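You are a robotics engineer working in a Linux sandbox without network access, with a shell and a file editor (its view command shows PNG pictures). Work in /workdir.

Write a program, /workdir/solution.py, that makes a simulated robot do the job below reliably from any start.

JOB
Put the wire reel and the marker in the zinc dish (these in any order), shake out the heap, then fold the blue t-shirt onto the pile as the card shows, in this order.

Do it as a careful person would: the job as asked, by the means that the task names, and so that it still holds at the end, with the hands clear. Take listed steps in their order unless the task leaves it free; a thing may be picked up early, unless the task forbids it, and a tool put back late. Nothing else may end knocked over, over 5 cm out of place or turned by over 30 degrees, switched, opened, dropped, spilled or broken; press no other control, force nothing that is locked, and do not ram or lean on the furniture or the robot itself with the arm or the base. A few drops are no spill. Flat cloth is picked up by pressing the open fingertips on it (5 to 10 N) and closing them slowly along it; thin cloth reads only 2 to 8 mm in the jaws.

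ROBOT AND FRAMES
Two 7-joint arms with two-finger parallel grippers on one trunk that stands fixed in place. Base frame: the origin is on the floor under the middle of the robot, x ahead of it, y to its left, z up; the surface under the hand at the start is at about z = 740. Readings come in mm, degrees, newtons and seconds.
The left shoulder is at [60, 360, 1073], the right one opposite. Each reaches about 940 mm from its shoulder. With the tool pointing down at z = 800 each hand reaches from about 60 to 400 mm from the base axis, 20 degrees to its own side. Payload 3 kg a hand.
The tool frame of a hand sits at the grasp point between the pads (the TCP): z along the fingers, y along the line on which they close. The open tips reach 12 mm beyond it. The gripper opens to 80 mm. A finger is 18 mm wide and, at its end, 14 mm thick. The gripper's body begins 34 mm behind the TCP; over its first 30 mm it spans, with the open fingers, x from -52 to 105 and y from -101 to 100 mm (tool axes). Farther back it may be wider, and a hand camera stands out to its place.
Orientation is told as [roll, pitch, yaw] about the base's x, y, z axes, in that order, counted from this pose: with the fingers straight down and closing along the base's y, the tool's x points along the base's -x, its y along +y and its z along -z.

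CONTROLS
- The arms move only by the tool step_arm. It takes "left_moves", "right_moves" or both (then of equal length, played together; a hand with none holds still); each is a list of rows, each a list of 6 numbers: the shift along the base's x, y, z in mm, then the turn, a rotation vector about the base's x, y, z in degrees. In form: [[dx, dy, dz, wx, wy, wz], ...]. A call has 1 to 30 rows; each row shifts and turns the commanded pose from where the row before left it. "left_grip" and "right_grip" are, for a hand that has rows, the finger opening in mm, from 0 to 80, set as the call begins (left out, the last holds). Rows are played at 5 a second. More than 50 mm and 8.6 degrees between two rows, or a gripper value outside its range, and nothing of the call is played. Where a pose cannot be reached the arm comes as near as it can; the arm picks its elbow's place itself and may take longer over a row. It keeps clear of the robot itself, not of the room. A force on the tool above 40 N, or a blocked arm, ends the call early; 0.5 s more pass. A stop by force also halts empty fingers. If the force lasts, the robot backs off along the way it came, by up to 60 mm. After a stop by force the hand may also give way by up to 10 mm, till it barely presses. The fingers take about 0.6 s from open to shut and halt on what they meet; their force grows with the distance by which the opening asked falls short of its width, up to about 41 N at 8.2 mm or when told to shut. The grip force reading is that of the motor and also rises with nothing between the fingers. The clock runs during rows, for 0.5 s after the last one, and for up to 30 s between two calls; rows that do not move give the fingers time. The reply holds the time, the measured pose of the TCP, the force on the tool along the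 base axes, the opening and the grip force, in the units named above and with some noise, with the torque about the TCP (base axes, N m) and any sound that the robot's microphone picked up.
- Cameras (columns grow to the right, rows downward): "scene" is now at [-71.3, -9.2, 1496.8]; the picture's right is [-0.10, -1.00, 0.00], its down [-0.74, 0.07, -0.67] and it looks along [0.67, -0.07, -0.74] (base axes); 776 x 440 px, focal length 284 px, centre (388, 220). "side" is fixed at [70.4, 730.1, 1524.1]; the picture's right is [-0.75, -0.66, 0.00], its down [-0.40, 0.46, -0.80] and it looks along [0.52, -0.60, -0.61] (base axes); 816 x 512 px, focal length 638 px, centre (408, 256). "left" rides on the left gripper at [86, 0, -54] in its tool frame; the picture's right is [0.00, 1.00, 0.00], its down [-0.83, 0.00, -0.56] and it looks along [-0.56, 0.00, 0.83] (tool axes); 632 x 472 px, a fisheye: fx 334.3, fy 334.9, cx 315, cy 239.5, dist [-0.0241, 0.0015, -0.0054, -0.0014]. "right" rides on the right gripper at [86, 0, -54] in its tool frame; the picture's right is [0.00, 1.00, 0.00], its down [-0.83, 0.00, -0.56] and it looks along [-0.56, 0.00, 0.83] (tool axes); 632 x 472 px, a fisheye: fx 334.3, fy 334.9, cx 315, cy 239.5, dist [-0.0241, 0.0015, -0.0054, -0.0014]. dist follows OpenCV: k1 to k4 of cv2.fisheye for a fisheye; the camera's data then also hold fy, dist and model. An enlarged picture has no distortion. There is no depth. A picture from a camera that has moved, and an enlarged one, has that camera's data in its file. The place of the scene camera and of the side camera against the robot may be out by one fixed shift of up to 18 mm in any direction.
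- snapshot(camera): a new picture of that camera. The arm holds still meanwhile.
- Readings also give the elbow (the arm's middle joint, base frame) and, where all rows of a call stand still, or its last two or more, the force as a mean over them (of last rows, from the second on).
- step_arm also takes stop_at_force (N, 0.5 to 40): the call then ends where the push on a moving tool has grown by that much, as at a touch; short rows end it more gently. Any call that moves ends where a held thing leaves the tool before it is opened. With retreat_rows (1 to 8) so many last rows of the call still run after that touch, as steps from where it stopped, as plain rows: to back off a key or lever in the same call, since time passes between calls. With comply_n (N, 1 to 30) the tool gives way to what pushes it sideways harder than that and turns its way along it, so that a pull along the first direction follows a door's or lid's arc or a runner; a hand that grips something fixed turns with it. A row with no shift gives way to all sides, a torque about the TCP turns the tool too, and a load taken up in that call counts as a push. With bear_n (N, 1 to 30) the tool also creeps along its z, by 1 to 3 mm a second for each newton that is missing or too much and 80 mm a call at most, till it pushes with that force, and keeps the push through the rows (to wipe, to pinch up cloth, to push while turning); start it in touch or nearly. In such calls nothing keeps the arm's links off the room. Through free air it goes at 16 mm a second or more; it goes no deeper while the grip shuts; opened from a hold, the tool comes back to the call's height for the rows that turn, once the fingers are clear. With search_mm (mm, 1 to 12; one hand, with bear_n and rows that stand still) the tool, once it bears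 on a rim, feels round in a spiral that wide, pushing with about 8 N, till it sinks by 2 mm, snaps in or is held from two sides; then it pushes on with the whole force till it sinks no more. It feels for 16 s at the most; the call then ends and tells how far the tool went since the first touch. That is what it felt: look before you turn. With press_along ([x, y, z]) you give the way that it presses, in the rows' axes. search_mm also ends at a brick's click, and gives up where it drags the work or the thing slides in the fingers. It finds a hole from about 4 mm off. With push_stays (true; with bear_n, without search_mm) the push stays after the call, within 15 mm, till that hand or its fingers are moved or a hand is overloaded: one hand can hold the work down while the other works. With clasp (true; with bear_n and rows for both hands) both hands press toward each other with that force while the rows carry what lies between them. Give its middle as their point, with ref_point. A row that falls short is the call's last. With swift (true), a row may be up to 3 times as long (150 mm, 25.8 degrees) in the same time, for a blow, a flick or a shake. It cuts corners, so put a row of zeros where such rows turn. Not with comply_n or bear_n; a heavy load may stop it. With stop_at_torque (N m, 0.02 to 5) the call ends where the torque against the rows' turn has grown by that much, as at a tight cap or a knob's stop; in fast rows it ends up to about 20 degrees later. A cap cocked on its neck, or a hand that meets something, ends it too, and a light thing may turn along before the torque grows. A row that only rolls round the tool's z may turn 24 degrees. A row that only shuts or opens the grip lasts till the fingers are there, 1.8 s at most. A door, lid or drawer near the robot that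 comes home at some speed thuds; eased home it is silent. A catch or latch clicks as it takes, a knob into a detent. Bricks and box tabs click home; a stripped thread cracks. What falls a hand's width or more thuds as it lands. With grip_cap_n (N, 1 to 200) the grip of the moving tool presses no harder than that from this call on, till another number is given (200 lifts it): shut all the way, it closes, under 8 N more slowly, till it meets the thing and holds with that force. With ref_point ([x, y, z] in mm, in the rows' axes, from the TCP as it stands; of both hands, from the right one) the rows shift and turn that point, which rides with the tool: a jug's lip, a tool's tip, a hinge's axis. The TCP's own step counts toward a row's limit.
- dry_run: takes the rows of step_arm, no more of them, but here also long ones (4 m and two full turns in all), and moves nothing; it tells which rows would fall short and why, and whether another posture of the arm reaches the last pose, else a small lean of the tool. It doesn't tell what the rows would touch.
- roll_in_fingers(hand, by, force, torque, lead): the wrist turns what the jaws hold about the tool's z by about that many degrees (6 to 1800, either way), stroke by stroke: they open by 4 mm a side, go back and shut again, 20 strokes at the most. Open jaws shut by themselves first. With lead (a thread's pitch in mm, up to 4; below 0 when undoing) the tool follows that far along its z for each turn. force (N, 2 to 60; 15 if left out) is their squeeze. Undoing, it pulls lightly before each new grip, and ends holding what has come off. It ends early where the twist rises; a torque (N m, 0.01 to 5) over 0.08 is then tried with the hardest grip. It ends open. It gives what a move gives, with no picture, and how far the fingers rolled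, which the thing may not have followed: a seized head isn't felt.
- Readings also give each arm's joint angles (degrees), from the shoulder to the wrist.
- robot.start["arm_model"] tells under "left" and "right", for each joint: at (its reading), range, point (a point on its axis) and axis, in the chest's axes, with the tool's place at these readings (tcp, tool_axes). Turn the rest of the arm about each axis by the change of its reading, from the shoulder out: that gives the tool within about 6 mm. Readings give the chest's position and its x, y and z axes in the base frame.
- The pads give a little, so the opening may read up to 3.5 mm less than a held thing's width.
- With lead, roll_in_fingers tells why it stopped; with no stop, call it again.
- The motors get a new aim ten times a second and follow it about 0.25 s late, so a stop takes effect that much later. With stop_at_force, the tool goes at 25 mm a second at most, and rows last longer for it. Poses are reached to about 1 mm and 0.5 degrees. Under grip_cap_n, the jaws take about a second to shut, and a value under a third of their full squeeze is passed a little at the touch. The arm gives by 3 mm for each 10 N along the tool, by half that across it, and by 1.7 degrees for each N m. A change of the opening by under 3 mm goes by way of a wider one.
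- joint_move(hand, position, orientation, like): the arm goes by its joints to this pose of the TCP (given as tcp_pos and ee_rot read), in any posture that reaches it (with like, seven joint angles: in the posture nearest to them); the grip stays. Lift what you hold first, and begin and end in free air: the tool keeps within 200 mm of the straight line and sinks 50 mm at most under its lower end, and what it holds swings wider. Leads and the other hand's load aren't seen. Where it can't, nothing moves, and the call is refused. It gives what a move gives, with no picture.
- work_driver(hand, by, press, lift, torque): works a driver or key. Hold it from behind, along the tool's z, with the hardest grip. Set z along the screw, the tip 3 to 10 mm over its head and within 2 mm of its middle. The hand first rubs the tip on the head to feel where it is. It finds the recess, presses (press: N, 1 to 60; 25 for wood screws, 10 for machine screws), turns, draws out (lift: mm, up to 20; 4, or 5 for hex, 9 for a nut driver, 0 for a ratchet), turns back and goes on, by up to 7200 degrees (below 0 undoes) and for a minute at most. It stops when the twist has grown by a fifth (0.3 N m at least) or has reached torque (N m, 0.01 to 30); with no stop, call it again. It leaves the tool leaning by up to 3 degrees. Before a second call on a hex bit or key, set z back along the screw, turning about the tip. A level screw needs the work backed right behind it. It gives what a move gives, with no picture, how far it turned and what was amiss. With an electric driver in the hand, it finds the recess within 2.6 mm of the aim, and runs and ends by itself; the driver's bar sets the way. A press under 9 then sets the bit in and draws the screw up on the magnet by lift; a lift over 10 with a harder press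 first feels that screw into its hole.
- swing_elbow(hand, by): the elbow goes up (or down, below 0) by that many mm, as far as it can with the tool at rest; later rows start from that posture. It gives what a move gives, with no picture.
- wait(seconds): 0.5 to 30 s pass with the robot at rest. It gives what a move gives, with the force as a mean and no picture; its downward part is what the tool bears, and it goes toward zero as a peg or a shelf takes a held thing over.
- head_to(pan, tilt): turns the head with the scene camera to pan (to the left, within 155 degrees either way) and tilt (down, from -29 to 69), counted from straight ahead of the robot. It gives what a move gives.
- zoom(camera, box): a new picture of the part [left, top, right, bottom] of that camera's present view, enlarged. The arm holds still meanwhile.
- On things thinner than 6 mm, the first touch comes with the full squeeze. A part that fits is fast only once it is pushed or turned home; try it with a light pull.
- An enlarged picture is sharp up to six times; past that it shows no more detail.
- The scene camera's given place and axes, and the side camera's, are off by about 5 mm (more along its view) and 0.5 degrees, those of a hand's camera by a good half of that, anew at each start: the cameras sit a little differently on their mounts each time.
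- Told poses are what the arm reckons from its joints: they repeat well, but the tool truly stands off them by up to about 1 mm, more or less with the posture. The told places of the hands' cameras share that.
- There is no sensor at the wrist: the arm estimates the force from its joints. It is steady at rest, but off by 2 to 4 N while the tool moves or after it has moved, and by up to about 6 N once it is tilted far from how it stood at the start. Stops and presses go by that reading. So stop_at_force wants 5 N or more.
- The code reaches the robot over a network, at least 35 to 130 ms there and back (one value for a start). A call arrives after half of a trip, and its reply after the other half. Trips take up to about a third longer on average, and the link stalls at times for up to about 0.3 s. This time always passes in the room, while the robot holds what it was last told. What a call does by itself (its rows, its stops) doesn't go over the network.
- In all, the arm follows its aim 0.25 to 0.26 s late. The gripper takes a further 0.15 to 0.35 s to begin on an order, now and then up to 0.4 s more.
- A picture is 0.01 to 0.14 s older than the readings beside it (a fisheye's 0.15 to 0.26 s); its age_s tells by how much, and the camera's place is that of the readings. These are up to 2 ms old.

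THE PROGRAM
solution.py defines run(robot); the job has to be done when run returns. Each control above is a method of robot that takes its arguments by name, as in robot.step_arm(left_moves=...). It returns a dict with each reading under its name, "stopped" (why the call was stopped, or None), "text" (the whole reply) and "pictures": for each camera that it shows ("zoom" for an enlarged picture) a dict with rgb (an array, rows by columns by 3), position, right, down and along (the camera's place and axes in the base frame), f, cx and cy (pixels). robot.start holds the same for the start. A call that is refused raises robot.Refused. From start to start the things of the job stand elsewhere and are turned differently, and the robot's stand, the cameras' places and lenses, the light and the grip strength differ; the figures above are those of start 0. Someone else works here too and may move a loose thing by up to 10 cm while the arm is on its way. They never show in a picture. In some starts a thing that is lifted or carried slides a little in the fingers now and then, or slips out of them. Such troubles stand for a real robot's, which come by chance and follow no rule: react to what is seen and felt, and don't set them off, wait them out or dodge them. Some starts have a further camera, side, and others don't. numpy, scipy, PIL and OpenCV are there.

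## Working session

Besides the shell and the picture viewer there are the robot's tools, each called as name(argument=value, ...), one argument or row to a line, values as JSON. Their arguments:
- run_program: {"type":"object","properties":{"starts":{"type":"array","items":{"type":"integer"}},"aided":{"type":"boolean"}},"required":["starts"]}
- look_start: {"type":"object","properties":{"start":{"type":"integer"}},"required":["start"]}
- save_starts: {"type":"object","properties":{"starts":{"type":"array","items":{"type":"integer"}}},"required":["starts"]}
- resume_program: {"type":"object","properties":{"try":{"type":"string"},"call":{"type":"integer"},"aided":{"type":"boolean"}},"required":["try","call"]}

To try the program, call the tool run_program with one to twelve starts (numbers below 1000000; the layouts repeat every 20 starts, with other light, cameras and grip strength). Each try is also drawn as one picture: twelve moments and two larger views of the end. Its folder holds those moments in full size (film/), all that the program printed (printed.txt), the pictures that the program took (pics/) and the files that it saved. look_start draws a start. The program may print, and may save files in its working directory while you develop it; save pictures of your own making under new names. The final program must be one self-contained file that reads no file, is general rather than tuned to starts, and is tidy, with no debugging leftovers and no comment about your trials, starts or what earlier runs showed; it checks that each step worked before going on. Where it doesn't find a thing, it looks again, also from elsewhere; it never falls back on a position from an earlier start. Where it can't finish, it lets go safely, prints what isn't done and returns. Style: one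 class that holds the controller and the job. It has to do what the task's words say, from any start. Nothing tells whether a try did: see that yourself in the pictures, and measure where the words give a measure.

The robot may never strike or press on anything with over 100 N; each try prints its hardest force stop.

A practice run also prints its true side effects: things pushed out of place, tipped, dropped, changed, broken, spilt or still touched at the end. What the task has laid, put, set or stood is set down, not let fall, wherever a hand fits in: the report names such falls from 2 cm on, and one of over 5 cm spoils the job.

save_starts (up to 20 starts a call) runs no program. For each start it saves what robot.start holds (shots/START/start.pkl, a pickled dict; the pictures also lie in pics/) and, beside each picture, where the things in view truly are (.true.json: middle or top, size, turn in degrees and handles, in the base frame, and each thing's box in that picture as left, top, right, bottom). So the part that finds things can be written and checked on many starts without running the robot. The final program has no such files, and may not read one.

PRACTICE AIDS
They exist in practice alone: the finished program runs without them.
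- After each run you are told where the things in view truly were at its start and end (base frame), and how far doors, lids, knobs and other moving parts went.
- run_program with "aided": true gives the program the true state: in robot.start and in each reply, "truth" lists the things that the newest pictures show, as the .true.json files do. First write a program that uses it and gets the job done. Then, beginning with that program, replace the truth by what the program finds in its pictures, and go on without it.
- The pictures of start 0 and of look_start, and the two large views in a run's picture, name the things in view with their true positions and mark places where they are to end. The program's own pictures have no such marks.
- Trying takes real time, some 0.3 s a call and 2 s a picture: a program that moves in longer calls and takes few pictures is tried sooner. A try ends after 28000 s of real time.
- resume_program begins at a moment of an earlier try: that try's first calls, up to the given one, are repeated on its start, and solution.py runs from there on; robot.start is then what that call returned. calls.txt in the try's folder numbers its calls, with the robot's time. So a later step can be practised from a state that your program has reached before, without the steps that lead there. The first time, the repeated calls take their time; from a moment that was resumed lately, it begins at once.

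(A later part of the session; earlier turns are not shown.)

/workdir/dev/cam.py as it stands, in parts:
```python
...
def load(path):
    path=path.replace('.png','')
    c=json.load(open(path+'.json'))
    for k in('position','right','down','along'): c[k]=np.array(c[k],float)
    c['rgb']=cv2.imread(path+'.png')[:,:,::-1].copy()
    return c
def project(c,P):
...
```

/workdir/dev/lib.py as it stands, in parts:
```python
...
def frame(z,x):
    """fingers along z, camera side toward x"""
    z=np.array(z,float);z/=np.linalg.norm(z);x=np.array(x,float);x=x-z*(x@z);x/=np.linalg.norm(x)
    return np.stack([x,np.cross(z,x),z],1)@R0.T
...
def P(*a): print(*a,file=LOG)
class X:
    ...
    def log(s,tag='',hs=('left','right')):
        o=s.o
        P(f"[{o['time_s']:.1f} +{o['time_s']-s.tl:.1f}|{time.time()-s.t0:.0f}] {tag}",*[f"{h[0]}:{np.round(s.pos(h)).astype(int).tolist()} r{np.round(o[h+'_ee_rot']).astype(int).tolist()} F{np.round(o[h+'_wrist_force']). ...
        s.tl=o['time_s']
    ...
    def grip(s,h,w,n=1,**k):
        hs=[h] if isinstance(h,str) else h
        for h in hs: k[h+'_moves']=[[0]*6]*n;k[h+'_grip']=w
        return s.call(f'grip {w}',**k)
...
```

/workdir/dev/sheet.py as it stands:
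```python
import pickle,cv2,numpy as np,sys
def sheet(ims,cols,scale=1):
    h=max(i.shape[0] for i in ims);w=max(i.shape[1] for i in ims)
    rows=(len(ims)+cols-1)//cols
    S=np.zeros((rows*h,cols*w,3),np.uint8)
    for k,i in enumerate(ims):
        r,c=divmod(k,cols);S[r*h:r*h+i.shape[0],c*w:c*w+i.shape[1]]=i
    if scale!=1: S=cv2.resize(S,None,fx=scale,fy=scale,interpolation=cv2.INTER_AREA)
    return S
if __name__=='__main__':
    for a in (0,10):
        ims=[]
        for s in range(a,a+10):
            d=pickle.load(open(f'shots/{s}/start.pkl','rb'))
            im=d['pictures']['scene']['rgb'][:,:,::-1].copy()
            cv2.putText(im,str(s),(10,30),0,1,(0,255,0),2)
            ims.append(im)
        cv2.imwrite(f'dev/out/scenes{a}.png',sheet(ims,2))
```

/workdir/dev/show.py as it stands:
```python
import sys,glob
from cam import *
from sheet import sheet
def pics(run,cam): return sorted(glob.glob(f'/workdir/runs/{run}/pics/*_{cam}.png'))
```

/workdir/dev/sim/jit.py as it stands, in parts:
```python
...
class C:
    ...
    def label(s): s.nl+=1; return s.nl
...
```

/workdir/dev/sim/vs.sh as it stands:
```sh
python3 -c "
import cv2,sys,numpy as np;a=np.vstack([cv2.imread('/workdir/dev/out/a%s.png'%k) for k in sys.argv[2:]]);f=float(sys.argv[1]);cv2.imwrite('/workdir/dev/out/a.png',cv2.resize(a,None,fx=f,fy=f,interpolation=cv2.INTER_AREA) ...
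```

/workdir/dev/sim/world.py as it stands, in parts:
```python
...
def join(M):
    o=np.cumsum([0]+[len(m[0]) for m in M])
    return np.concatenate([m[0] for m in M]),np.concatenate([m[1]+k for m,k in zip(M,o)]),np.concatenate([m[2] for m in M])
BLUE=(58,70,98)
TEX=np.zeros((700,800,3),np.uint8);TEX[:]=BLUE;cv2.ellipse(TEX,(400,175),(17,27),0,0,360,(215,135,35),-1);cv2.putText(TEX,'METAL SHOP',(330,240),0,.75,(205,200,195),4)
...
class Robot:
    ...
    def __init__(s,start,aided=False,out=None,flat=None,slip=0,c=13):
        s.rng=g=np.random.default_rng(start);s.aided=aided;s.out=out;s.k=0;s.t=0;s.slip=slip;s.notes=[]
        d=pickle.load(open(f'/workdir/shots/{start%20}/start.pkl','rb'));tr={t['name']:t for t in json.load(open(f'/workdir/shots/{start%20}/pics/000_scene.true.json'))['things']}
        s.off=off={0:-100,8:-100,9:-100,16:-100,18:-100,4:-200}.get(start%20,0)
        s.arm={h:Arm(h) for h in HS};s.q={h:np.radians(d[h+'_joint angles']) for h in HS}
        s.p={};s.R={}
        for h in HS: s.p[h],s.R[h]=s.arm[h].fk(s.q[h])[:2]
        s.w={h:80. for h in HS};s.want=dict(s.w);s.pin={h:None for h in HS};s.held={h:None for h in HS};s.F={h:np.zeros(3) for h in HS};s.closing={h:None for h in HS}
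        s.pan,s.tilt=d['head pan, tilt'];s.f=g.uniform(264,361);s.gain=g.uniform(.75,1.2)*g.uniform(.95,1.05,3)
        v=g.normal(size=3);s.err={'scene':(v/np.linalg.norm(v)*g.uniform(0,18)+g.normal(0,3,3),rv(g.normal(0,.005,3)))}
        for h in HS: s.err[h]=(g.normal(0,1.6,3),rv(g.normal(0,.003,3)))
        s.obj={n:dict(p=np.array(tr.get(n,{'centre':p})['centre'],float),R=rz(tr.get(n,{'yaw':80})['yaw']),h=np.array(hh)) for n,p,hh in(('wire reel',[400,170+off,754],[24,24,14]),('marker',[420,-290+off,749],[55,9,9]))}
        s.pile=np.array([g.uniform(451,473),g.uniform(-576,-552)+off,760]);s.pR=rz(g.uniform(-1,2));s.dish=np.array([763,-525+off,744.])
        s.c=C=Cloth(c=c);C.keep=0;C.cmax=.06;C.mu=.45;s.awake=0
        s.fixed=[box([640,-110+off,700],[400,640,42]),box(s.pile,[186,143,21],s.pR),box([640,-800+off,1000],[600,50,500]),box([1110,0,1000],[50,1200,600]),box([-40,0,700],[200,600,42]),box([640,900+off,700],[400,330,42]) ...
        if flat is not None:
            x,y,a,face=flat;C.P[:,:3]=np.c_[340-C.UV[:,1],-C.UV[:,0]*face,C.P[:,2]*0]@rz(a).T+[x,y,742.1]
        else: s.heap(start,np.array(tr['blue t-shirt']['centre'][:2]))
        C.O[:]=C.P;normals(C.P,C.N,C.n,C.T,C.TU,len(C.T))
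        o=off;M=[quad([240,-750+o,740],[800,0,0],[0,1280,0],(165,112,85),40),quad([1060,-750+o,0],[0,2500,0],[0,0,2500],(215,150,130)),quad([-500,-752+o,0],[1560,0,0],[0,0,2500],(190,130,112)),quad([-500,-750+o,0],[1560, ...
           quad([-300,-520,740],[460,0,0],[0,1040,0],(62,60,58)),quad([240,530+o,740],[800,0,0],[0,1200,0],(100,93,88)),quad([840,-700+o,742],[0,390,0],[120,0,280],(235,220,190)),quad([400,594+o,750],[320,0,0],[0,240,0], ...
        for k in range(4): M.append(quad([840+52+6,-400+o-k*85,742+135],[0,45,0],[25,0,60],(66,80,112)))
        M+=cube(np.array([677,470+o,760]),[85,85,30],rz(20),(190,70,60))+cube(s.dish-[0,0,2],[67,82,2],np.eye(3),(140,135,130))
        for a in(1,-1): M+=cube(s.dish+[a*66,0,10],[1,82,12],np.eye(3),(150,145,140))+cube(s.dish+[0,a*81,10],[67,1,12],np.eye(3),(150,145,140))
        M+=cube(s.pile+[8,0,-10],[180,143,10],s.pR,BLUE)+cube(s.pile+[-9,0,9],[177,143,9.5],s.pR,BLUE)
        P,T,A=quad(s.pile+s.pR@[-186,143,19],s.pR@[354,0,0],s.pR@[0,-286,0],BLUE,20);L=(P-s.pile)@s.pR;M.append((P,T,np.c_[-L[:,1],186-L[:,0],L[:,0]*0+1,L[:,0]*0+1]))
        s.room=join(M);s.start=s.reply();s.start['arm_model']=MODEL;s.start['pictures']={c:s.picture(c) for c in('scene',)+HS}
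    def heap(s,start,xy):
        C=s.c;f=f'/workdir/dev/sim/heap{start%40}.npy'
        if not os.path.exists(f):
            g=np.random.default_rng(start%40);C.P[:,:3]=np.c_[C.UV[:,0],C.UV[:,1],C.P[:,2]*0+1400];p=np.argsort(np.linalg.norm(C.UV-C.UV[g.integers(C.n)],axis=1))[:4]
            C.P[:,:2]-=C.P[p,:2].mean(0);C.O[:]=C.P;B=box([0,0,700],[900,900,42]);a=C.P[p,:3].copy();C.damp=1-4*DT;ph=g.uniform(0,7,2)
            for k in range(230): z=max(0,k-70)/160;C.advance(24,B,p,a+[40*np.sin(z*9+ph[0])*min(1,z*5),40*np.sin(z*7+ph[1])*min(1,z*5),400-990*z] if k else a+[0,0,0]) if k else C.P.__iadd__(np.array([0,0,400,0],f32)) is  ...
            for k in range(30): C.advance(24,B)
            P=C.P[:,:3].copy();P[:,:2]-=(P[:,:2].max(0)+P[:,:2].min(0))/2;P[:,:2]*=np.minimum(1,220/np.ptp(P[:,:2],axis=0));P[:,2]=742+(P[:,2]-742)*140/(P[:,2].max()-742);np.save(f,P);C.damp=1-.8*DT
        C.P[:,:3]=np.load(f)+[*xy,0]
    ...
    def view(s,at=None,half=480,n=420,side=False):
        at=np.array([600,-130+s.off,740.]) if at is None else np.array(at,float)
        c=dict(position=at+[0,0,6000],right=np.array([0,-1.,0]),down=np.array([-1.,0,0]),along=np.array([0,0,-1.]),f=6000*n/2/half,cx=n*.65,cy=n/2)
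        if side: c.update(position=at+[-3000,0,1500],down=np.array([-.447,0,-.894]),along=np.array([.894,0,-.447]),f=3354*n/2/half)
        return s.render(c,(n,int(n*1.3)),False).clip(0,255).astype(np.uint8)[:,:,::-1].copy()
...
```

View /workdir/dev/out/a.png

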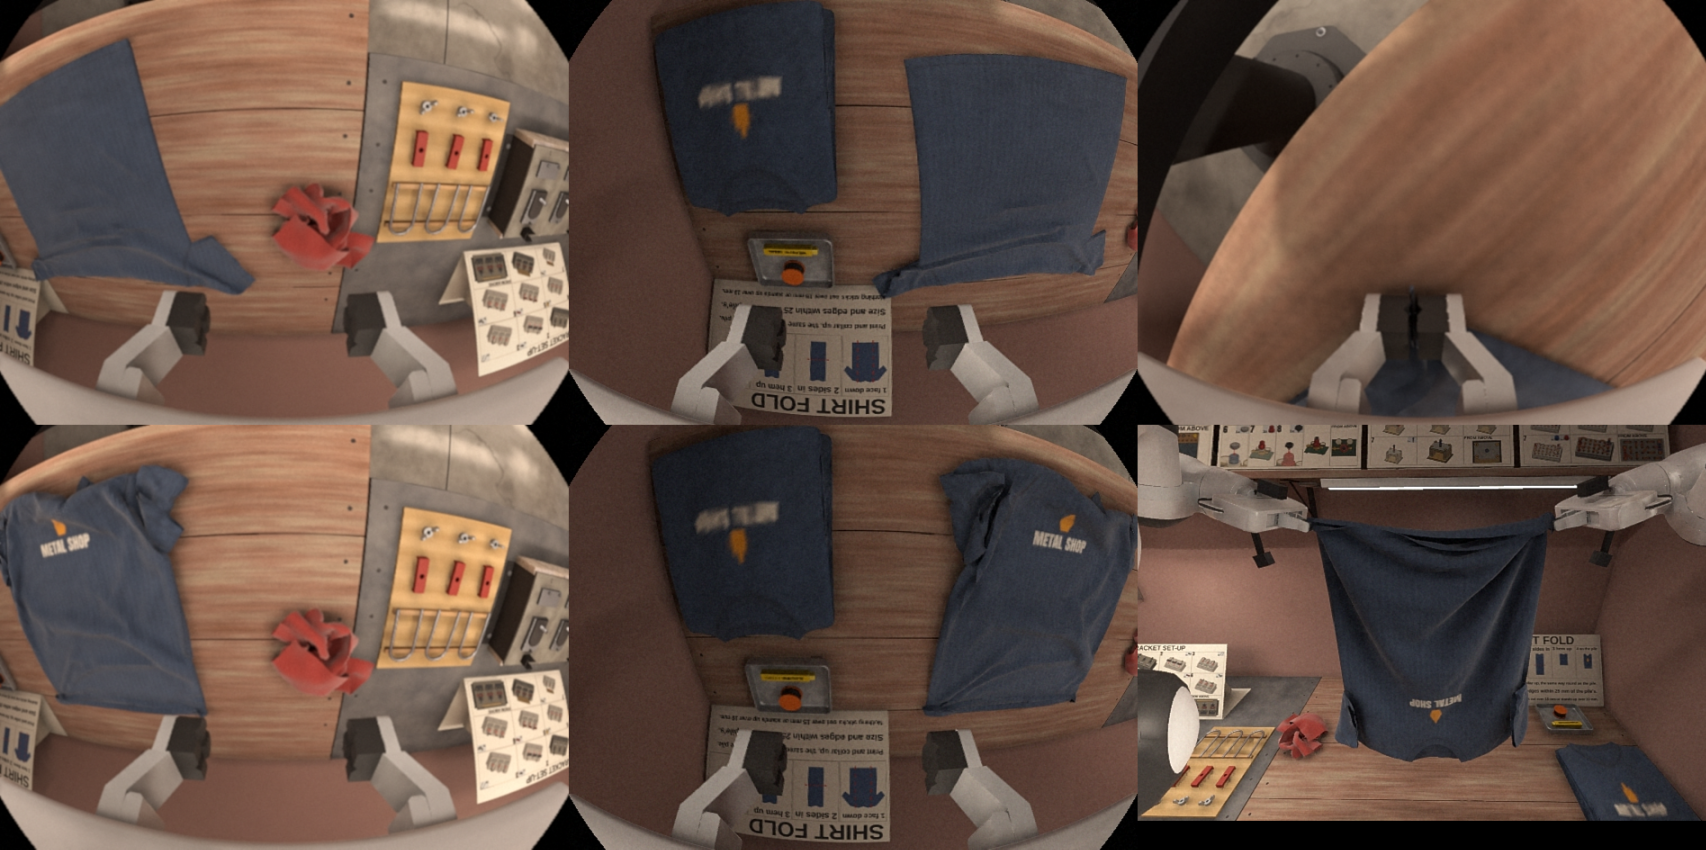

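```bash
cd /workdir/dev; cat > col.py <<'E'
from cam import *
import pickle
for s in range(20):
    tr={t['name']:t for t in json.load(open(f'../shots/{s}/pics/000_scene.true.json'))['things']}
    off={0:-100,8:-100,9:-100,16:-100,18:-100,4:-200}.get(s,0)
    h=tr['blue t-shirt']['centre'];out=f'{s:2d}'
    for cam in('scene','left','right'):
        c=load(f'../shots/{s}/pics/000_{cam}')
        def val(P,r=25):
            g=np.array(P)+np.random.default_rng(0).uniform(-r,r,(60,3))*[1,1,0];uv=project(c,g).astype(int);H,W=c['rgb'].shape[:2]
            ok=(uv[:,0]>0)&(uv[:,0]<W)&(uv[:,1]>0)&(uv[:,1]<H)
            if ok.sum()<20: return '     -      '
            v=np.median(c['rgb'][uv[ok,1],uv[ok,0]].astype(float),0)+3
            return f'{v.mean():4.0f}{np.log(v[2]/v[0])*100:4.0f}{np.log(v[1]/v[0])*100:4.0f}'
        out+=' |'+val([h[0],h[1],800],50)+','+val([780,off,740],80)+(','+val([80,0,740])+','+val([200,0,740]) if cam=='scene' else '')
    print(out)
E
python3 col.py
```

```text
 0 |  87  45  20, 126 -38 -22,  61  11   5,  53 -19 -11 |  60  20   8, 104 -53 -28 |  82  21   9, 116 -56 -32
 1 |  51  31   9,  78 -59 -32,  46   0  -2,  29 -45 -29 |  50   9   0,  79 -66 -38 |  75  30   9, 101 -57 -33
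 2 |  59  37  16, 105 -35 -20,  47   2   0,  41 -33 -18 |  49  30   8, 111 -43 -26 |  73  25   8, 109 -49 -30
 3 |  67  21   7, 147 -50 -28,  61 -11  -6,  54 -41 -22 |     -      , 119 -66 -37 |  61  16   3, 101 -57 -31
 4 |  75  29  10, 118 -48 -29,  55  -5  -5,  41 -45 -29 |  34  -3  -7, 100 -56 -32 |  80  28   9, 112 -49 -30
 5 |  59  20   5, 102 -54 -32,  54 -14  -8,  49 -43 -24 |  51  13   2,  91 -58 -34 |  50  18   4,  82 -54 -32
 6 |  58  20   6, 100 -52 -30,  56 -16 -10,  50 -37 -18 |  49  26   7, 103 -51 -29 |  84  22   8, 112 -53 -31
 7 |  89  25   8, 132 -49 -29,  63  -6  -8,  46 -39 -24 |  64  23  10, 137 -45 -25 | 103  26  10, 130 -48 -27
 8 |  55  21  11,  88 -62 -33,  46  -3  -4,  35 -39 -26 |  64  19   9, 101 -60 -32 |  84  28  11, 119 -56 -30
 9 |  78  20   5, 109 -58 -36,     -      ,  40 -53 -32 |  69  15   3, 104 -60 -36 |  72  12   3,  93 -61 -36
10 |  66  15   6, 138 -55 -29,  61 -20  -9,  42 -60 -30 |  56  12   3, 137 -55 -28 | 106   9   1, 113 -60 -34
11 |  66  24   9, 110 -50 -29,  38 -16  -8,  32 -49 -28 |  67  16   2, 106 -58 -34 |  75  22   8, 118 -51 -29
12 |  34  26  10,  76 -49 -26,  47  -6  -2,  26 -53 -28 |  41  19   3,  98 -54 -31 |  70  19   7,  92 -52 -29
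13 |  45  31  12,  69 -58 -31,  35   0   0,  26 -42 -25 |  61  22  10,  89 -56 -28 |  67  23   7,  99 -58 -31
14 |  54   5   0,  94 -68 -39,  40 -27 -19,  36 -58 -34 |  60  17   4, 108 -53 -31 |  73  26  10, 114 -50 -29
15 |  84  31  13, 146 -39 -22,  50  -4  -4,  44 -37 -22 |  81  26  11, 120 -45 -24 |  86  26  12, 132 -45 -24
16 |  72  20   7, 122 -51 -29,  74  -8  -5,  54 -47 -25 |  62  14   2, 120 -52 -30 | 118  26   9, 115 -52 -29
17 |  52  32  12,  76 -50 -29,  42  -4  -5,  38 -31 -20 |  38  26   8,  70 -41 -24 |  55  23   6, 111 -45 -26
18 |  59  17   0, 132 -57 -33,  54 -17 -13,  46 -48 -30 |  63  15   2, 132 -60 -34 |  82  14   0, 145 -58 -33
19 |  89  34  12, 136 -41 -25,     -      ,  48 -33 -21 |  68  30  10, 110 -44 -27 |  88  27   9, 128 -42 -24
```

```bash
mkdir -p /workdir/dev/p; cd /workdir/dev/p; cat > a_head.py <<'E'
"""Clears the table, shakes out the blue t-shirt and folds it onto the pile.

Lengths are in mm and angles in degrees, in the base frame. A hand's pose is the vector
[x, y, z, yaw, lean_x, lean_y]: the tool turned by yaw about the vertical, and its fingers
then leant that many degrees toward +x and +y. Places on the shirt are (u, v): across from
its middle, and down from the neck points.
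"""
import cv2
import numpy as np
from scipy import ndimage, optimize
from scipy.spatial.transform import Rotation

HANDS = ('left', 'right')
SIDE = {'left': 1, 'right': -1}
OTHER = {'left': 'right', 'right': 'left'}
SHOULDER = {hand: np.array([60., 360. * side, 1073.]) for hand, side in SIDE.items()}
REST_JOINTS = [4, -28, 4, 143, 2, 66, 7]
TABLE = 740.
MAX_TABLE_LEAN = 28.

# The map of the table: cell size, and the place of every cell.
CELL = 2.5
CORNER = np.array([110., -1050.])
GRID = np.stack(np.meshgrid(np.arange(CORNER[0], 1050, CELL), np.arange(CORNER[1], 600, CELL), indexing='ij'), -1)

# Half the outline of a t-shirt that lies flat, from the back of the neck to the hem.
HALF_SHIRT = np.array([(0, 22), (45, 16), (76, 0), (95, 18), (216, 70), (369, 188), (280, 312), (245, 275), (245, 680)], float)
SHIRT = np.r_[HALF_SHIRT, HALF_SHIRT[:0:-1] * [-1, 1]]
SHIRT_LENGTH = 680.


class Failed(Exception):
    """A step could not be done."""


def unit(vector):
    return np.asarray(vector, float) / max(np.linalg.norm(vector), 1e-9)


def bearing(vector):
    return np.degrees(np.arctan2(vector[1], vector[0]))


def heading(angle):
    return np.array([np.cos(np.radians(angle)), np.sin(np.radians(angle))])


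def wrap(angle, period=360.):
    return (angle + period / 2) % period - period / 2


def attitude(pose):
    return Rotation.from_rotvec([pose[5], -pose[4], 0], degrees=True) * Rotation.from_euler('z', pose[3], degrees=True)


def project(picture, points):
    """Pixels of points in a picture; NaN where they are out of view."""
    offset = np.asarray(points, float) - picture['position']
    x, y, z = (offset @ np.asarray(picture[axis], float) for axis in ('right', 'down', 'along'))
    radius = np.hypot(x, y) + 1e-9
    angle = np.arctan2(radius, z)
    if 'dist' in picture:
        spread = angle * np.polyval([*picture['dist'][::-1], 1], angle ** 2)
    else:
        spread = np.tan(angle)
    column = picture['cx'] + picture['f'] * spread * x / radius
    row = picture['cy'] + picture.get('fy', picture['f']) * spread * y / radius
    rows, columns = picture['rgb'].shape[:2]
    seen = (angle < 1.02) & (column >= 0) & (column <= columns - 1) & (row >= 0) & (row <= rows - 1)
    return np.where(seen[..., None], np.stack([column, row], -1), np.nan)


def sample(picture, points):
    """Colours of a grid of points, and how far to trust each: not at all out of view or behind the fingers."""
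    pixels = np.nan_to_num(project(picture, points), nan=-9).astype(np.float32)
    rows, columns = picture['rgb'].shape[:2]
    bottom = picture['cy'] + 0.21 * picture['f'] if 'dist' in picture else rows
    margin = np.minimum(np.minimum(pixels[..., 0], columns - pixels[..., 0]), np.minimum(pixels[..., 1], bottom - pixels[..., 1]))
    colours = cv2.remap(picture['rgb'], pixels[..., 0], pixels[..., 1], cv2.INTER_LINEAR)
    return colours.astype(np.float32), np.clip(margin / 20, 0, 1)


def at_height(points, z):
    return np.concatenate([points, np.full(points.shape[:-1] + (1,), z)], -1)


def tint(colours, channel, blur=1.):
    """Log ratio of the green (1) or blue (2) channel to the red one."""
    colours = cv2.GaussianBlur(colours, (0, 0), blur) + 3
    return np.log(colours[..., channel] / colours[..., 0])


def to_cells(points):
    return (np.asarray(points, float) - CORNER) / CELL


def lookup(field, points):
    return ndimage.map_coordinates(field, np.moveaxis(to_cells(points), -1, 0), order=1, mode='nearest')


def region(polygon):
    """The map's cells inside a polygon."""
    mask = np.zeros(GRID.shape[:2], np.uint8)
    cv2.fillPoly(mask, [np.round(to_cells(polygon)[:, ::-1] * 8).astype(np.int32)], 1, shift=3)
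    return mask > 0


def depth_inside(mask):
    """Distance of every cell from the mask's edge, negative outside."""
    inside, outside = (cv2.distanceTransform(m.astype(np.uint8), cv2.DIST_L2, 5) for m in (mask, ~mask))
    return CELL * np.where(mask, inside - 0.5, 0.5 - outside)


def blobs(mask):
    """The connected parts of a mask, largest first."""
    labels, count = ndimage.label(mask)
    sizes = np.bincount(labels.ravel())[1:]
    return [labels == k + 1 for k in np.argsort(-sizes)[:6]]


def resample(polygon, step):
    """Evenly spaced points round a closed polygon."""
    ring = np.r_[polygon, polygon[:1]]
    along = np.r_[0, np.cumsum(np.linalg.norm(np.diff(ring, axis=0), axis=1))]
    marks = np.linspace(0, along[-1], max(8, int(along[-1] / step)), endpoint=False)
    return np.stack([np.interp(marks, along, ring[:, k]) for k in (0, 1)], 1)


def outline(mask, step=5.):
    """Points round a mask, anticlockwise."""
    contours = cv2.findContours(mask.astype(np.uint8), cv2.RETR_EXTERNAL, cv2.CHAIN_APPROX_NONE)[0]
    points = max(contours, key=len)[:, 0, ::-1] * CELL + CORNER
    points = resample(ndimage.gaussian_filter1d(points, 1.5, axis=0, mode='wrap'), step)
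    return points if cv2.contourArea(points.astype(np.float32), True) > 0 else points[::-1]


def place(frame, points):
    """Table places of shirt places (u, v). A frame is x, y of the neck and the bearing from there to the hem."""
    return frame[:2] + np.asarray(points, float) @ [heading(frame[2] + 90), heading(frame[2])]


def unplace(frame, points):
    return (np.asarray(points, float) - frame[:2]) @ np.transpose([heading(frame[2] + 90), heading(frame[2])])

E
cat > b_motion.py <<'E'

class Job:
    """The controller and the job."""

    def __init__(self, robot):
        self.robot = robot
        self.now = dict(robot.start)
        self.taken = np.zeros(GRID.shape[:2], bool)

    # ---- moving ----

    def call(self, name, **arguments):
        reply = getattr(self.robot, name)(**arguments)
        self.now.update(reply)
        return reply

    def pose(self, hand):
        position = np.array(self.now[hand + '_tcp_pos'], float)
        turn = Rotation.from_euler('xyz', self.now[hand + '_ee_rot'], degrees=True)
        fingers = turn.apply([0, 0, -1])
        lean = unit(fingers[:2]) * np.degrees(np.arccos(np.clip(-fingers[2], -1, 1)))
        yaw = bearing((attitude([0, 0, 0, 0, *lean]).inv() * turn).apply([1, 0, 0]))
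        outward = bearing(position - SHOULDER[hand])
        return np.r_[position, outward + wrap(yaw - outward), lean]

    def opening(self, hand):
        return self.now[hand + '_gripper_width']

    @staticmethod
    def lean_needed(hand, position):
        """The least lean away from the shoulder (toward it, if negative) that leaves the wrist well in reach."""
        offset = position - SHOULDER[hand]
        leans = np.array(sorted(range(-40, 111, 2), key=abs), float)
        sin, cos = np.sin(np.radians(leans)), np.cos(np.radians(leans))
        span = np.hypot(np.hypot(*offset[:2]) - 210 * sin - 88 * cos, offset[2] + 210 * cos - 88 * sin)
        comfort = np.interp(leans, [0, MAX_TABLE_LEAN], [670, 706])
        return leans[np.argmin(np.maximum(0, np.maximum(span - comfort, 255 - span)))]

    def aim(self, hand, point, z, yaw=None, lean=None):
        """A pose at a point of the table's map and a height, leaning as asked or as the reach needs."""
        position = np.r_[point[:2], z]
        if lean is None:
            lean = self.lean_needed(hand, position)
        if np.ndim(lean) == 0:
            lean = lean * unit((position - SHOULDER[hand])[:2])
        return np.r_[position, self.pose(hand)[3] if yaw is None else yaw, lean]

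    def raised(self, hand, by):
        return self.pose(hand) + [0, 0, by, 0, 0, 0]

    def move(self, paths, step=100., grip=None, pause=0, **options):
        """Takes each hand through its poses in rows of at most step mm. Tells whether it went all the way."""
        paths = {hand: np.vstack([self.pose(hand), poses]) for hand, poses in paths.items()}
        if not {'bear_n', 'stop_at_force'} & set(options):
            options['swift'] = True
        turn_step = 22. if 'swift' in options else 7.5
        rows = {hand: [] for hand in paths}
        for leg in range(max(map(len, paths.values())) - 1):
            ends = {hand: path[np.minimum([leg, leg + 1], len(path) - 1)] for hand, path in paths.items()}
            count = max(max(np.linalg.norm((b - a)[:3]) / step, np.linalg.norm((b - a)[3:]) / turn_step) for a, b in ends.values())
            for hand, (a, b) in ends.items():
                poses = np.linspace(a, b, max(1, int(np.ceil(count))) + 1)
                rows[hand] += [[*(q - p)[:3], *(attitude(q) * attitude(p).inv()).as_rotvec(degrees=True)] for p, q in zip(poses, poses[1:])]
        for hand in paths:
            rows[hand] = np.array(rows[hand] + [[0] * 6] * pause).tolist()
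            width = grip.get(hand) if isinstance(grip, dict) else grip
            if width is not None:
                options[hand + '_grip'] = width
        for first in range(0, max(map(len, rows.values())), 30):
            if self.call('step_arm', **{hand + '_moves': rows[hand][first:first + 30] for hand in paths}, **options)['stopped']:
                return False
        return True

    def stand(self, hands, rows=1, grip=None, **options):
        """Rows without a shift, for the fingers or for bearing down."""
        for hand in hands:
            options[hand + '_moves'] = [[0] * 6] * rows
            if grip is not None:
                options[hand + '_grip'] = grip
        return self.call('step_arm', **options)

    def rest(self, middle=0., grip=50):
        """Brings both hands to where their cameras overlook the table, with the elbows back in their usual posture."""
        goals = {hand: self.aim(hand, (400, middle + 210 * SIDE[hand]), 1300, 0, (-10, 0)) for hand in HANDS}
        self.move({hand: [self.raised(hand, max(0, 880 - self.pose(hand)[2])), goals[hand]] for hand in HANDS}, 140, grip)

    # ---- seeing ----

    def snapshot(self, camera):
        return self.call('snapshot', camera=camera)['pictures'][camera]

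    @staticmethod
    def top_view(pictures, z=TABLE + 3):
        """The table from above: its colours, and how much bluer than the bare table each cell is."""
        points = at_height(GRID, z)
        colours, blueness, total = 0, 0, 1e-12
        for picture in pictures:
            seen, weight = sample(picture, points)
            blue = tint(seen, 2)
            on_table = (weight > 0.5) & (GRID[..., 0] > 260) & (np.abs(GRID[..., 1] + 100) < 600)
            blue -= np.percentile(blue[on_table], 25)
            weight = weight * (1000 / np.linalg.norm(points - picture['position'], axis=-1)) ** 12
            colours, blueness, total = colours + seen * weight[..., None], blueness + blue * weight, total + weight
        return (colours / total[..., None]).astype(np.float32), blueness / total

    def look(self, middle=0.):
        """The cells that the shirt covers."""
        self.rest(middle)
        self.colours, blueness = self.top_view([self.snapshot(hand) for hand in HANDS])
        parts = blobs(ndimage.binary_opening((blueness > 0.55) & ~self.taken, iterations=2))
        if not parts:
            raise Failed('the shirt is not in sight')
        return ndimage.binary_fill_holes(parts[0])

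    # ---- handling cloth ----

    @staticmethod
    def tip_drop(pose, opening):
        """How far the lowest corner of the fingertips is under the TCP."""
        corners = [(x, y * (opening / 2 + 10), -12) for x in (-9, 9) for y in (-1, 1)]
        return -attitude(pose).apply(corners)[:, 2].min()

    def yaw_for(self, hand, point, closing, turn=0.):
        """The yaw that closes the fingers along a bearing and leaves the wrist room to turn further by turn."""
        outward = bearing(point[:2] - SHOULDER[hand][:2])
        yaws = outward + wrap(closing + np.array([90, -90]) - outward)
        return min(yaws, key=lambda yaw: max(abs(yaw - outward), 0.9 * abs(yaw + turn + 20 * SIDE[hand])))

    def pinch(self, poses, opening=44):
        """Presses the open fingertips on the cloth and shuts them. Tells whether every hand holds some."""
        paths = {}
        for hand, pose in poses.items():
            low = pose + [0, 0, self.tip_drop(pose, opening) + 5, 0, 0, 0]
            paths[hand] = [self.aim(hand, pose, max(low[2] + 70, 880), pose[3]), low + [0, 0, 30, 0, 0, 0], low]
        self.move(paths, 140, opening)
        self.stand(poses, 2, bear_n=7)
        self.stand(poses, 1, 0, bear_n=7)
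        return self.holds(poses)

    def holds(self, hands):
        return all(self.opening(hand) > 0.8 for hand in hands)
E
cat > ../sim/ex.py <<'E'
import sys,os,time,copy
sys.path.insert(0,'/workdir/dev/sim');from world import *
from sheet import sheet
def loadjob(parts=None):
    import glob
    src=''.join(open(f).read() for f in sorted(glob.glob('/workdir/dev/p/[a-y]_*.py')))
    g={'__name__':'job'};open('/tmp/job_all.py','w').write(src);exec(compile(src,'/tmp/job_all.py','exec'),g);return g
G=loadjob();globals().update({k:v for k,v in G.items() if k not in('project','__name__','__builtins__')})
def disp(im): return np.ascontiguousarray(im[::-1,::-1])
def px(p): c=to_cells(p);return (int(GRID.shape[1]-1-c[1]),int(GRID.shape[0]-1-c[0]))
def edges(r,n=300):
    """top view with the true boundary drawn: red top edge, green hem, yellow sleeve ends"""
    im=r.view(at=(600,r.off*.5-60,740),half=440,n=n);P=r.c.P;U=r.c.UV
    f=lambda p:(int(n*.65-(p[1]-r.off*.5+60)*n/880),int(n/2-(p[0]-600)*n/880))
    for uv,col in[((76,0),(0,0,255)),((216,70),(255,0,255)),((369,188),(0,255,255)),((280,312),(0,160,160)),((245,680),(0,255,0))]:
        for s in(1,-1): cv2.circle(im,f(r.at(s*uv[0],uv[1])),3,col,-1)
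    return im
def clear(r):
    for o in r.obj.values(): o['p']=r.dish+[0,0,10]
    j=Job(r);j.taken=(GRID[...,1]<r.pile[1]+152)&(GRID[...,0]<680)|(GRID[...,1]<-330+r.off)&(GRID[...,0]>850);return j
E
cat > ../sim/e1.py <<'E'
from ex import *
rows=[]
for st in map(int,sys.argv[2:]):
    t0=time.time();r=Robot(st);j=clear(r);yc=r.off*.5;h='right'
    m=j.look(yc);c=GRID[m].mean(0);ims=[]
    j.move({h:[j.aim(h,c,1000,0),j.aim(h,c,840,0)]},grip=80);j.stand([h],1,0)
    for k in range(3):
        top=1300 if k==0 else 1560
        j.move({'left':[j.aim('left',(350,500),1200,0)],h:[j.aim(h,j.pose(h),1000),j.aim(h,(520,yc+250),top,90)]},pause=3)
        j.move({h:[j.aim(h,(520,yc+200),top-300),j.aim(h,(520,yc-100),930),j.aim(h,(520,yc-330),790)]},70);j.stand([h],1,60)
        m=j.look(yc);ims.append(edges(r,220));O=outline(m);tip=O[np.argmax(np.linalg.norm(O-[520,yc-330],axis=1))];p=tip+unit(GRID[m].mean(0)-tip)*20
        print(st,k,'tip',tip.round(),r.c.UV[np.linalg.norm(r.c.P[:,:2]-p,axis=1).argmin(),:2].round(),end=' ')
        if k<2:
            ok=j.pinch({h:j.aim(h,p,TABLE,j.yaw_for(h,p,0))});print(ok,r.pin[h] is not None and np.ptp(r.c.UV[r.pin[h][0],:2],axis=0).round())
    print(time.time()-t0,r.t,r.notes[:3]);rows+=ims
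cv2.imwrite(f'/workdir/dev/out/a{sys.argv[1]}.png',sheet(rows,6))
E
cd ../sim; export OMP_NUM_THREADS=1 OPENBLAS_NUM_THREADS=1; (python3 e1.py 1 1 2 3 5 > /tmp/o1 2>&1 &  python3 e1.py 2 6 7 10 11 >/tmp/o2 2>&1; wait); cat /tmp/o1 /tmp/o2 | cut -c1-260; sh vs.sh 1 1 2
```

```text
1 0 tip [115. 513.] [-22. 680.] False False
1 1 tip [115. 513.] [-22. 680.] False False
1 2 tip [117. 514.] [-22. 680.] 2.8784592151641846 44.678399999999606 []
2 0 tip [117. 515.] [-52. 680.] False False
2 1 tip [118. 516.] [-52. 680.] False False
2 2 tip [114. 513.] [-52. 680.] 2.8572683334350586 44.92799999999958 []
3 0 tip [113. 514.] [-273.  159.] False False
3 1 tip [117. 515.] [-273.  159.] False False
3 2 tip [114. 515.] [-273.  159.] 1.3017899990081787 44.966399999999574 []
5 0 tip [113. 517.] [-245.  680.] False False
5 1 tip [118. 520.] [-245.  680.] False False
5 2 tip [114. 517.] [-245.  680.] 1.2981929779052734 44.88959999999958 []
6 0 tip [115. 508.] [-130.  315.] False False
6 1 tip [118. 512.] [-130.  315.] False False
6 2 tip [117. 512.] [-130.  315.] 2.8623247146606445 44.88959999999958 []
7 0 tip [117. 519.] [-268.  300.] False False
7 1 tip [116. 521.] [-268.  300.] False False
7 2 tip [113. 519.] [-268.  300.] 2.7032535076141357 44.90879999999958 []
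10 0 tip [115. 514.] [-245.  680.] False False
10 1 tip [117. 516.] [-245.  680.] False False
10 2 tip [116. 514.] [-245.  680.] 2.702397108078003 44.92799999999958 []
11 0 tip [112. 511.] [-128.  555.] False False
11 1 tip [116. 514.] [-128.  555.] False False
11 2 tip [117. 514.] [-128.  555.] 2.7827770709991455 44.601599999999614 []
```

View /workdir/dev/out/a.png

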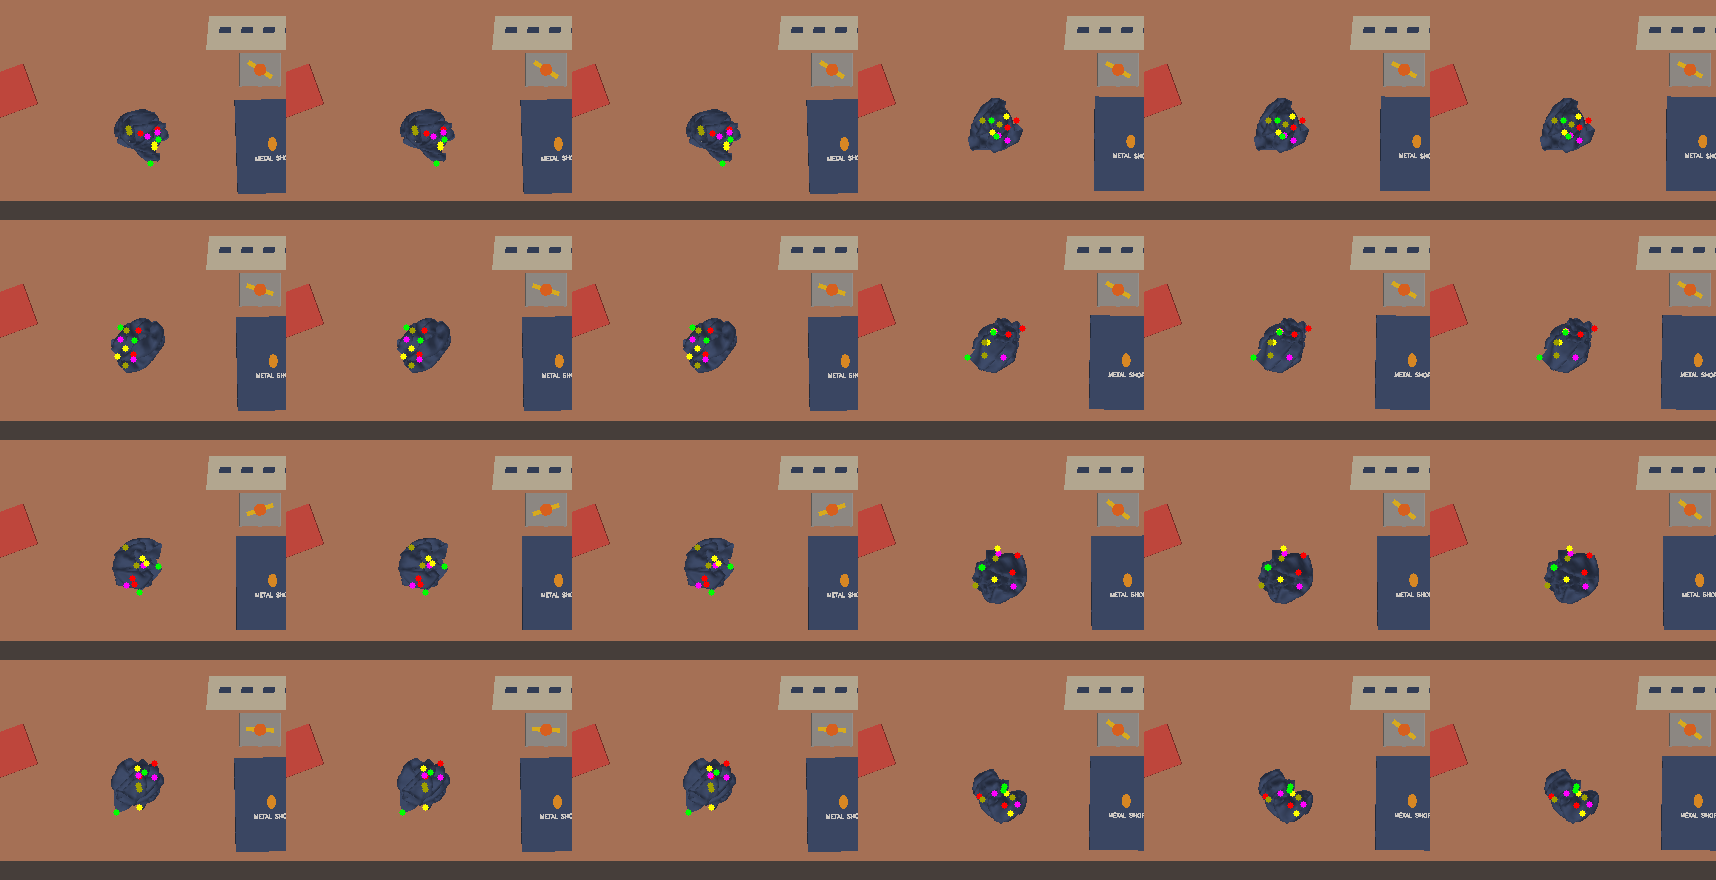

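```bash
cd /workdir/dev/p; python3 - <<'E'
s=open('b_motion.py').read()
s=s.replace("""            blue -= np.percentile(blue[on_table], 25)
""","""            wood, shirt = np.percentile(blue[on_table], [25, 97])
            blue = (blue - wood) / max(shirt - wood, 0.6)
""").replace("blueness > 0.55","blueness > 0.7").replace("and how much bluer than the bare table each cell is.","and each cell's blueness from 0 (bare wood) to 1 (the shirts).")
open('b_motion.py','w').write(s)
s=open('../sim/world.py').read()
s=s.replace("BLUE=(58,70,98)","BLUE=(66,72,84)").replace("(165,112,85),40","(150,110,89),40").replace("(66,80,112)","(66,74,90)")
open('../sim/world.py','w').write(s)
E
cd ../sim; export OMP_NUM_THREADS=1 OPENBLAS_NUM_THREADS=1; (python3 e1.py 1 1 2 3 5 > /tmp/o1 2>&1 &  python3 e1.py 2 6 7 10 11 >/tmp/o2 2>&1; wait); cat /tmp/o1 /tmp/o2 | cut -c1-260; sh vs.sh 1 1 2
```

```text
1 0 tip [451.  90.] [222. 623.] True [ 51. 103.]
1 1 tip [527. 195.] [-259.  209.] True [149. 222.]
1 2 tip [435. 196.] [338. 195.] 12.310776710510254 41.779199999999925 []
2 0 tip [541. -23.] [-245.  680.] True [90. 66.]
2 1 tip [503. 241.] [101.  45.] True [100. 113.]
2 2 tip [528. 164.] [169. 624.] 12.8306143283844 42.10559999999989 []
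3 0 tip [520. 110.] [-337.  179.] True [550. 303.]
3 1 tip [510. 154.] [ 39. 652.] True [154.  57.]
3 2 tip [538. 197.] [-26.  30.] 12.40397596359253 41.89439999999991 []
5 0 tip [589. 160.] [324. 173.] True [703.  92.]
5 1 tip [438. 184.] [-195.  668.] True [77. 36.]
5 2 tip [484. 322.] [235. 105.] 10.890447616577148 41.83679999999992 []
6 0 tip [557.   7.] [207. 570.] True [587. 507.]
6 1 tip [549.  65.] [235. 105.] True [230. 160.]
6 2 tip [462.  93.] [-27. 616.] 13.131038665771484 42.10559999999989 []
7 0 tip [441. -12.] [-170.  653.] True [90. 58.]
7 1 tip [515. 257.] [-122.   30.] True [311.  64.]
7 2 tip [527. 212.] [116. 669.] 12.965003490447998 42.18239999999988 []
10 0 tip [475.  39.] [-208.  660.] True [197.  36.]
10 1 tip [522. 224.] [-77.  29.] True [150.  75.]
10 2 tip [519. 219.] [235. 586.] 11.708637714385986 42.06719999999989 []
11 0 tip [550. -68.] [200. 680.] True [222. 537.]
11 1 tip [545. 172.] [-337.  196.] True [ 99. 126.]
11 2 tip [548. 207.] [207. 570.] 13.07692837715149 41.951999999999906 []
```

View /workdir/dev/out/a.png

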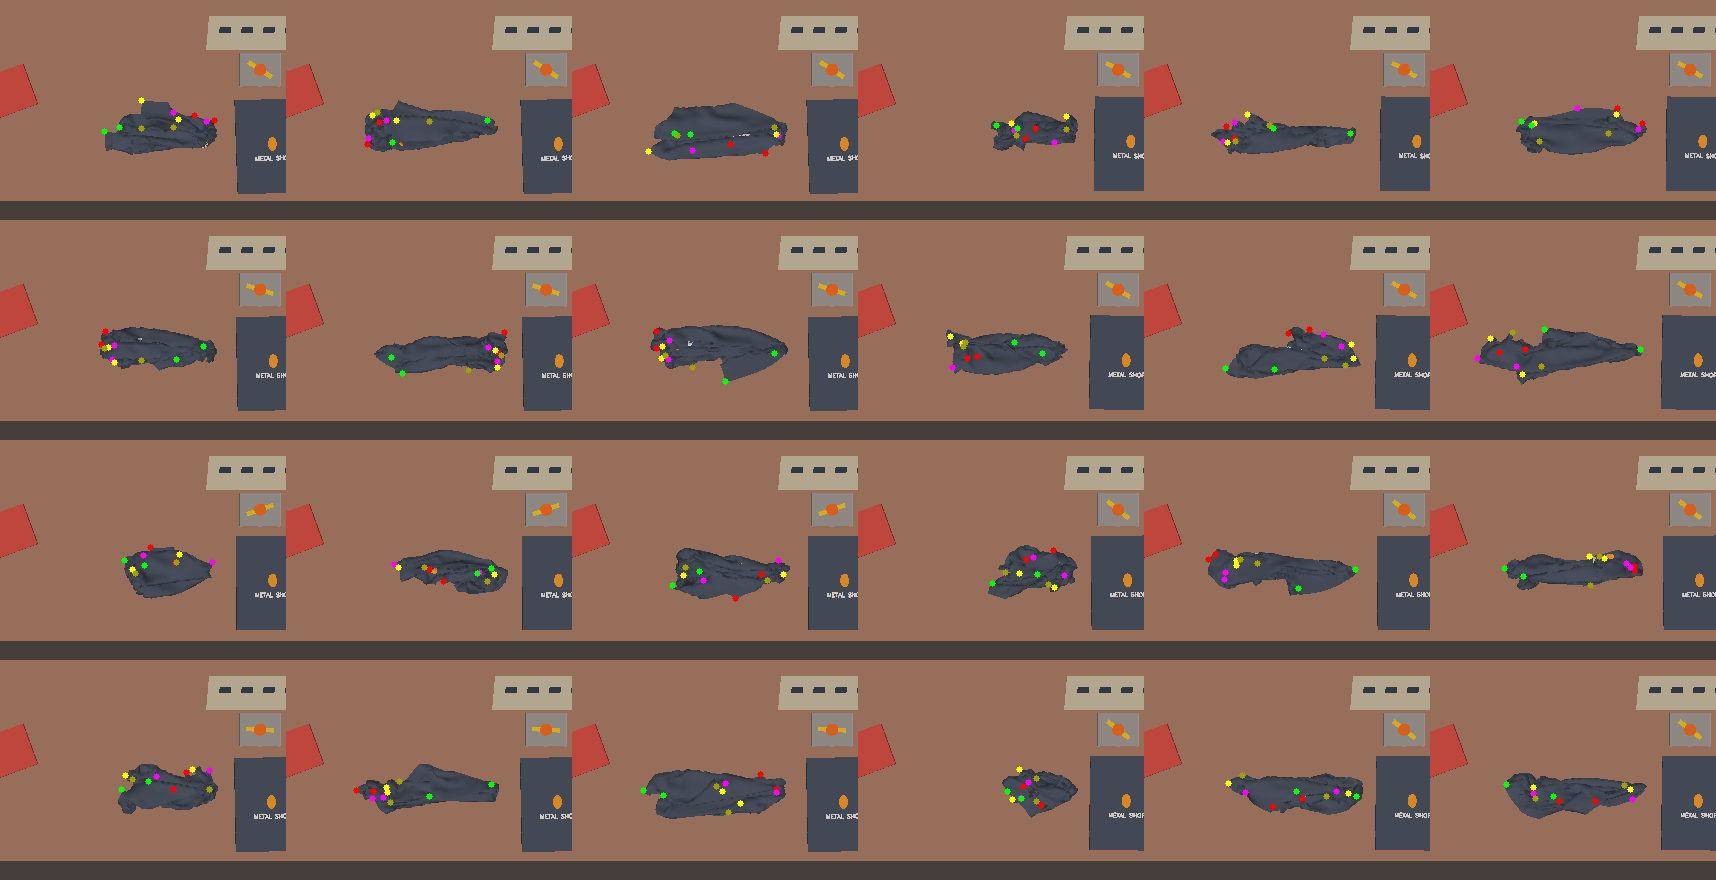

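```bash
cd /workdir/dev; cat > v1.py <<'E'
from show import *
import re
ims=[]
for r in [1,2,3,5,6,7,10,11,12,13,14,15]:
    ps=pics(f'007_start{r}','scene')
    if len(ps)<3: continue
    c=load(ps[2]);Y,Z=np.meshgrid(np.arange(170,-170,-2.),np.arange(1600,800,-2.))
    uv=project(c,np.stack([Y*0+480,Y,Z],-1)).astype(np.float32);a=cv2.remap(c['rgb'],uv[...,0],uv[...,1],1)[:,:,::-1]
    k=int(ps[2][-13:-10]);hp=[p for p in pics(f'007_start{r}','right') if int(p[-13:-10])>k][0];c=load(hp)
    uv=project(c,np.stack([480+Y,Y*0,Z],-1)).astype(np.float32);b=cv2.remap(c['rgb'],uv[...,0],uv[...,1],1)[:,:,::-1]
    im=(255*(np.hstack([a,b])/255.)**.65).astype(np.uint8);cv2.putText(im,str(r),(3,20),0,.7,(0,255,0),2);ims.append(im)
cv2.imwrite('out/a.png',sheet(ims,6,.9))
E
python3 v1.py
```

```text
(no output)
```

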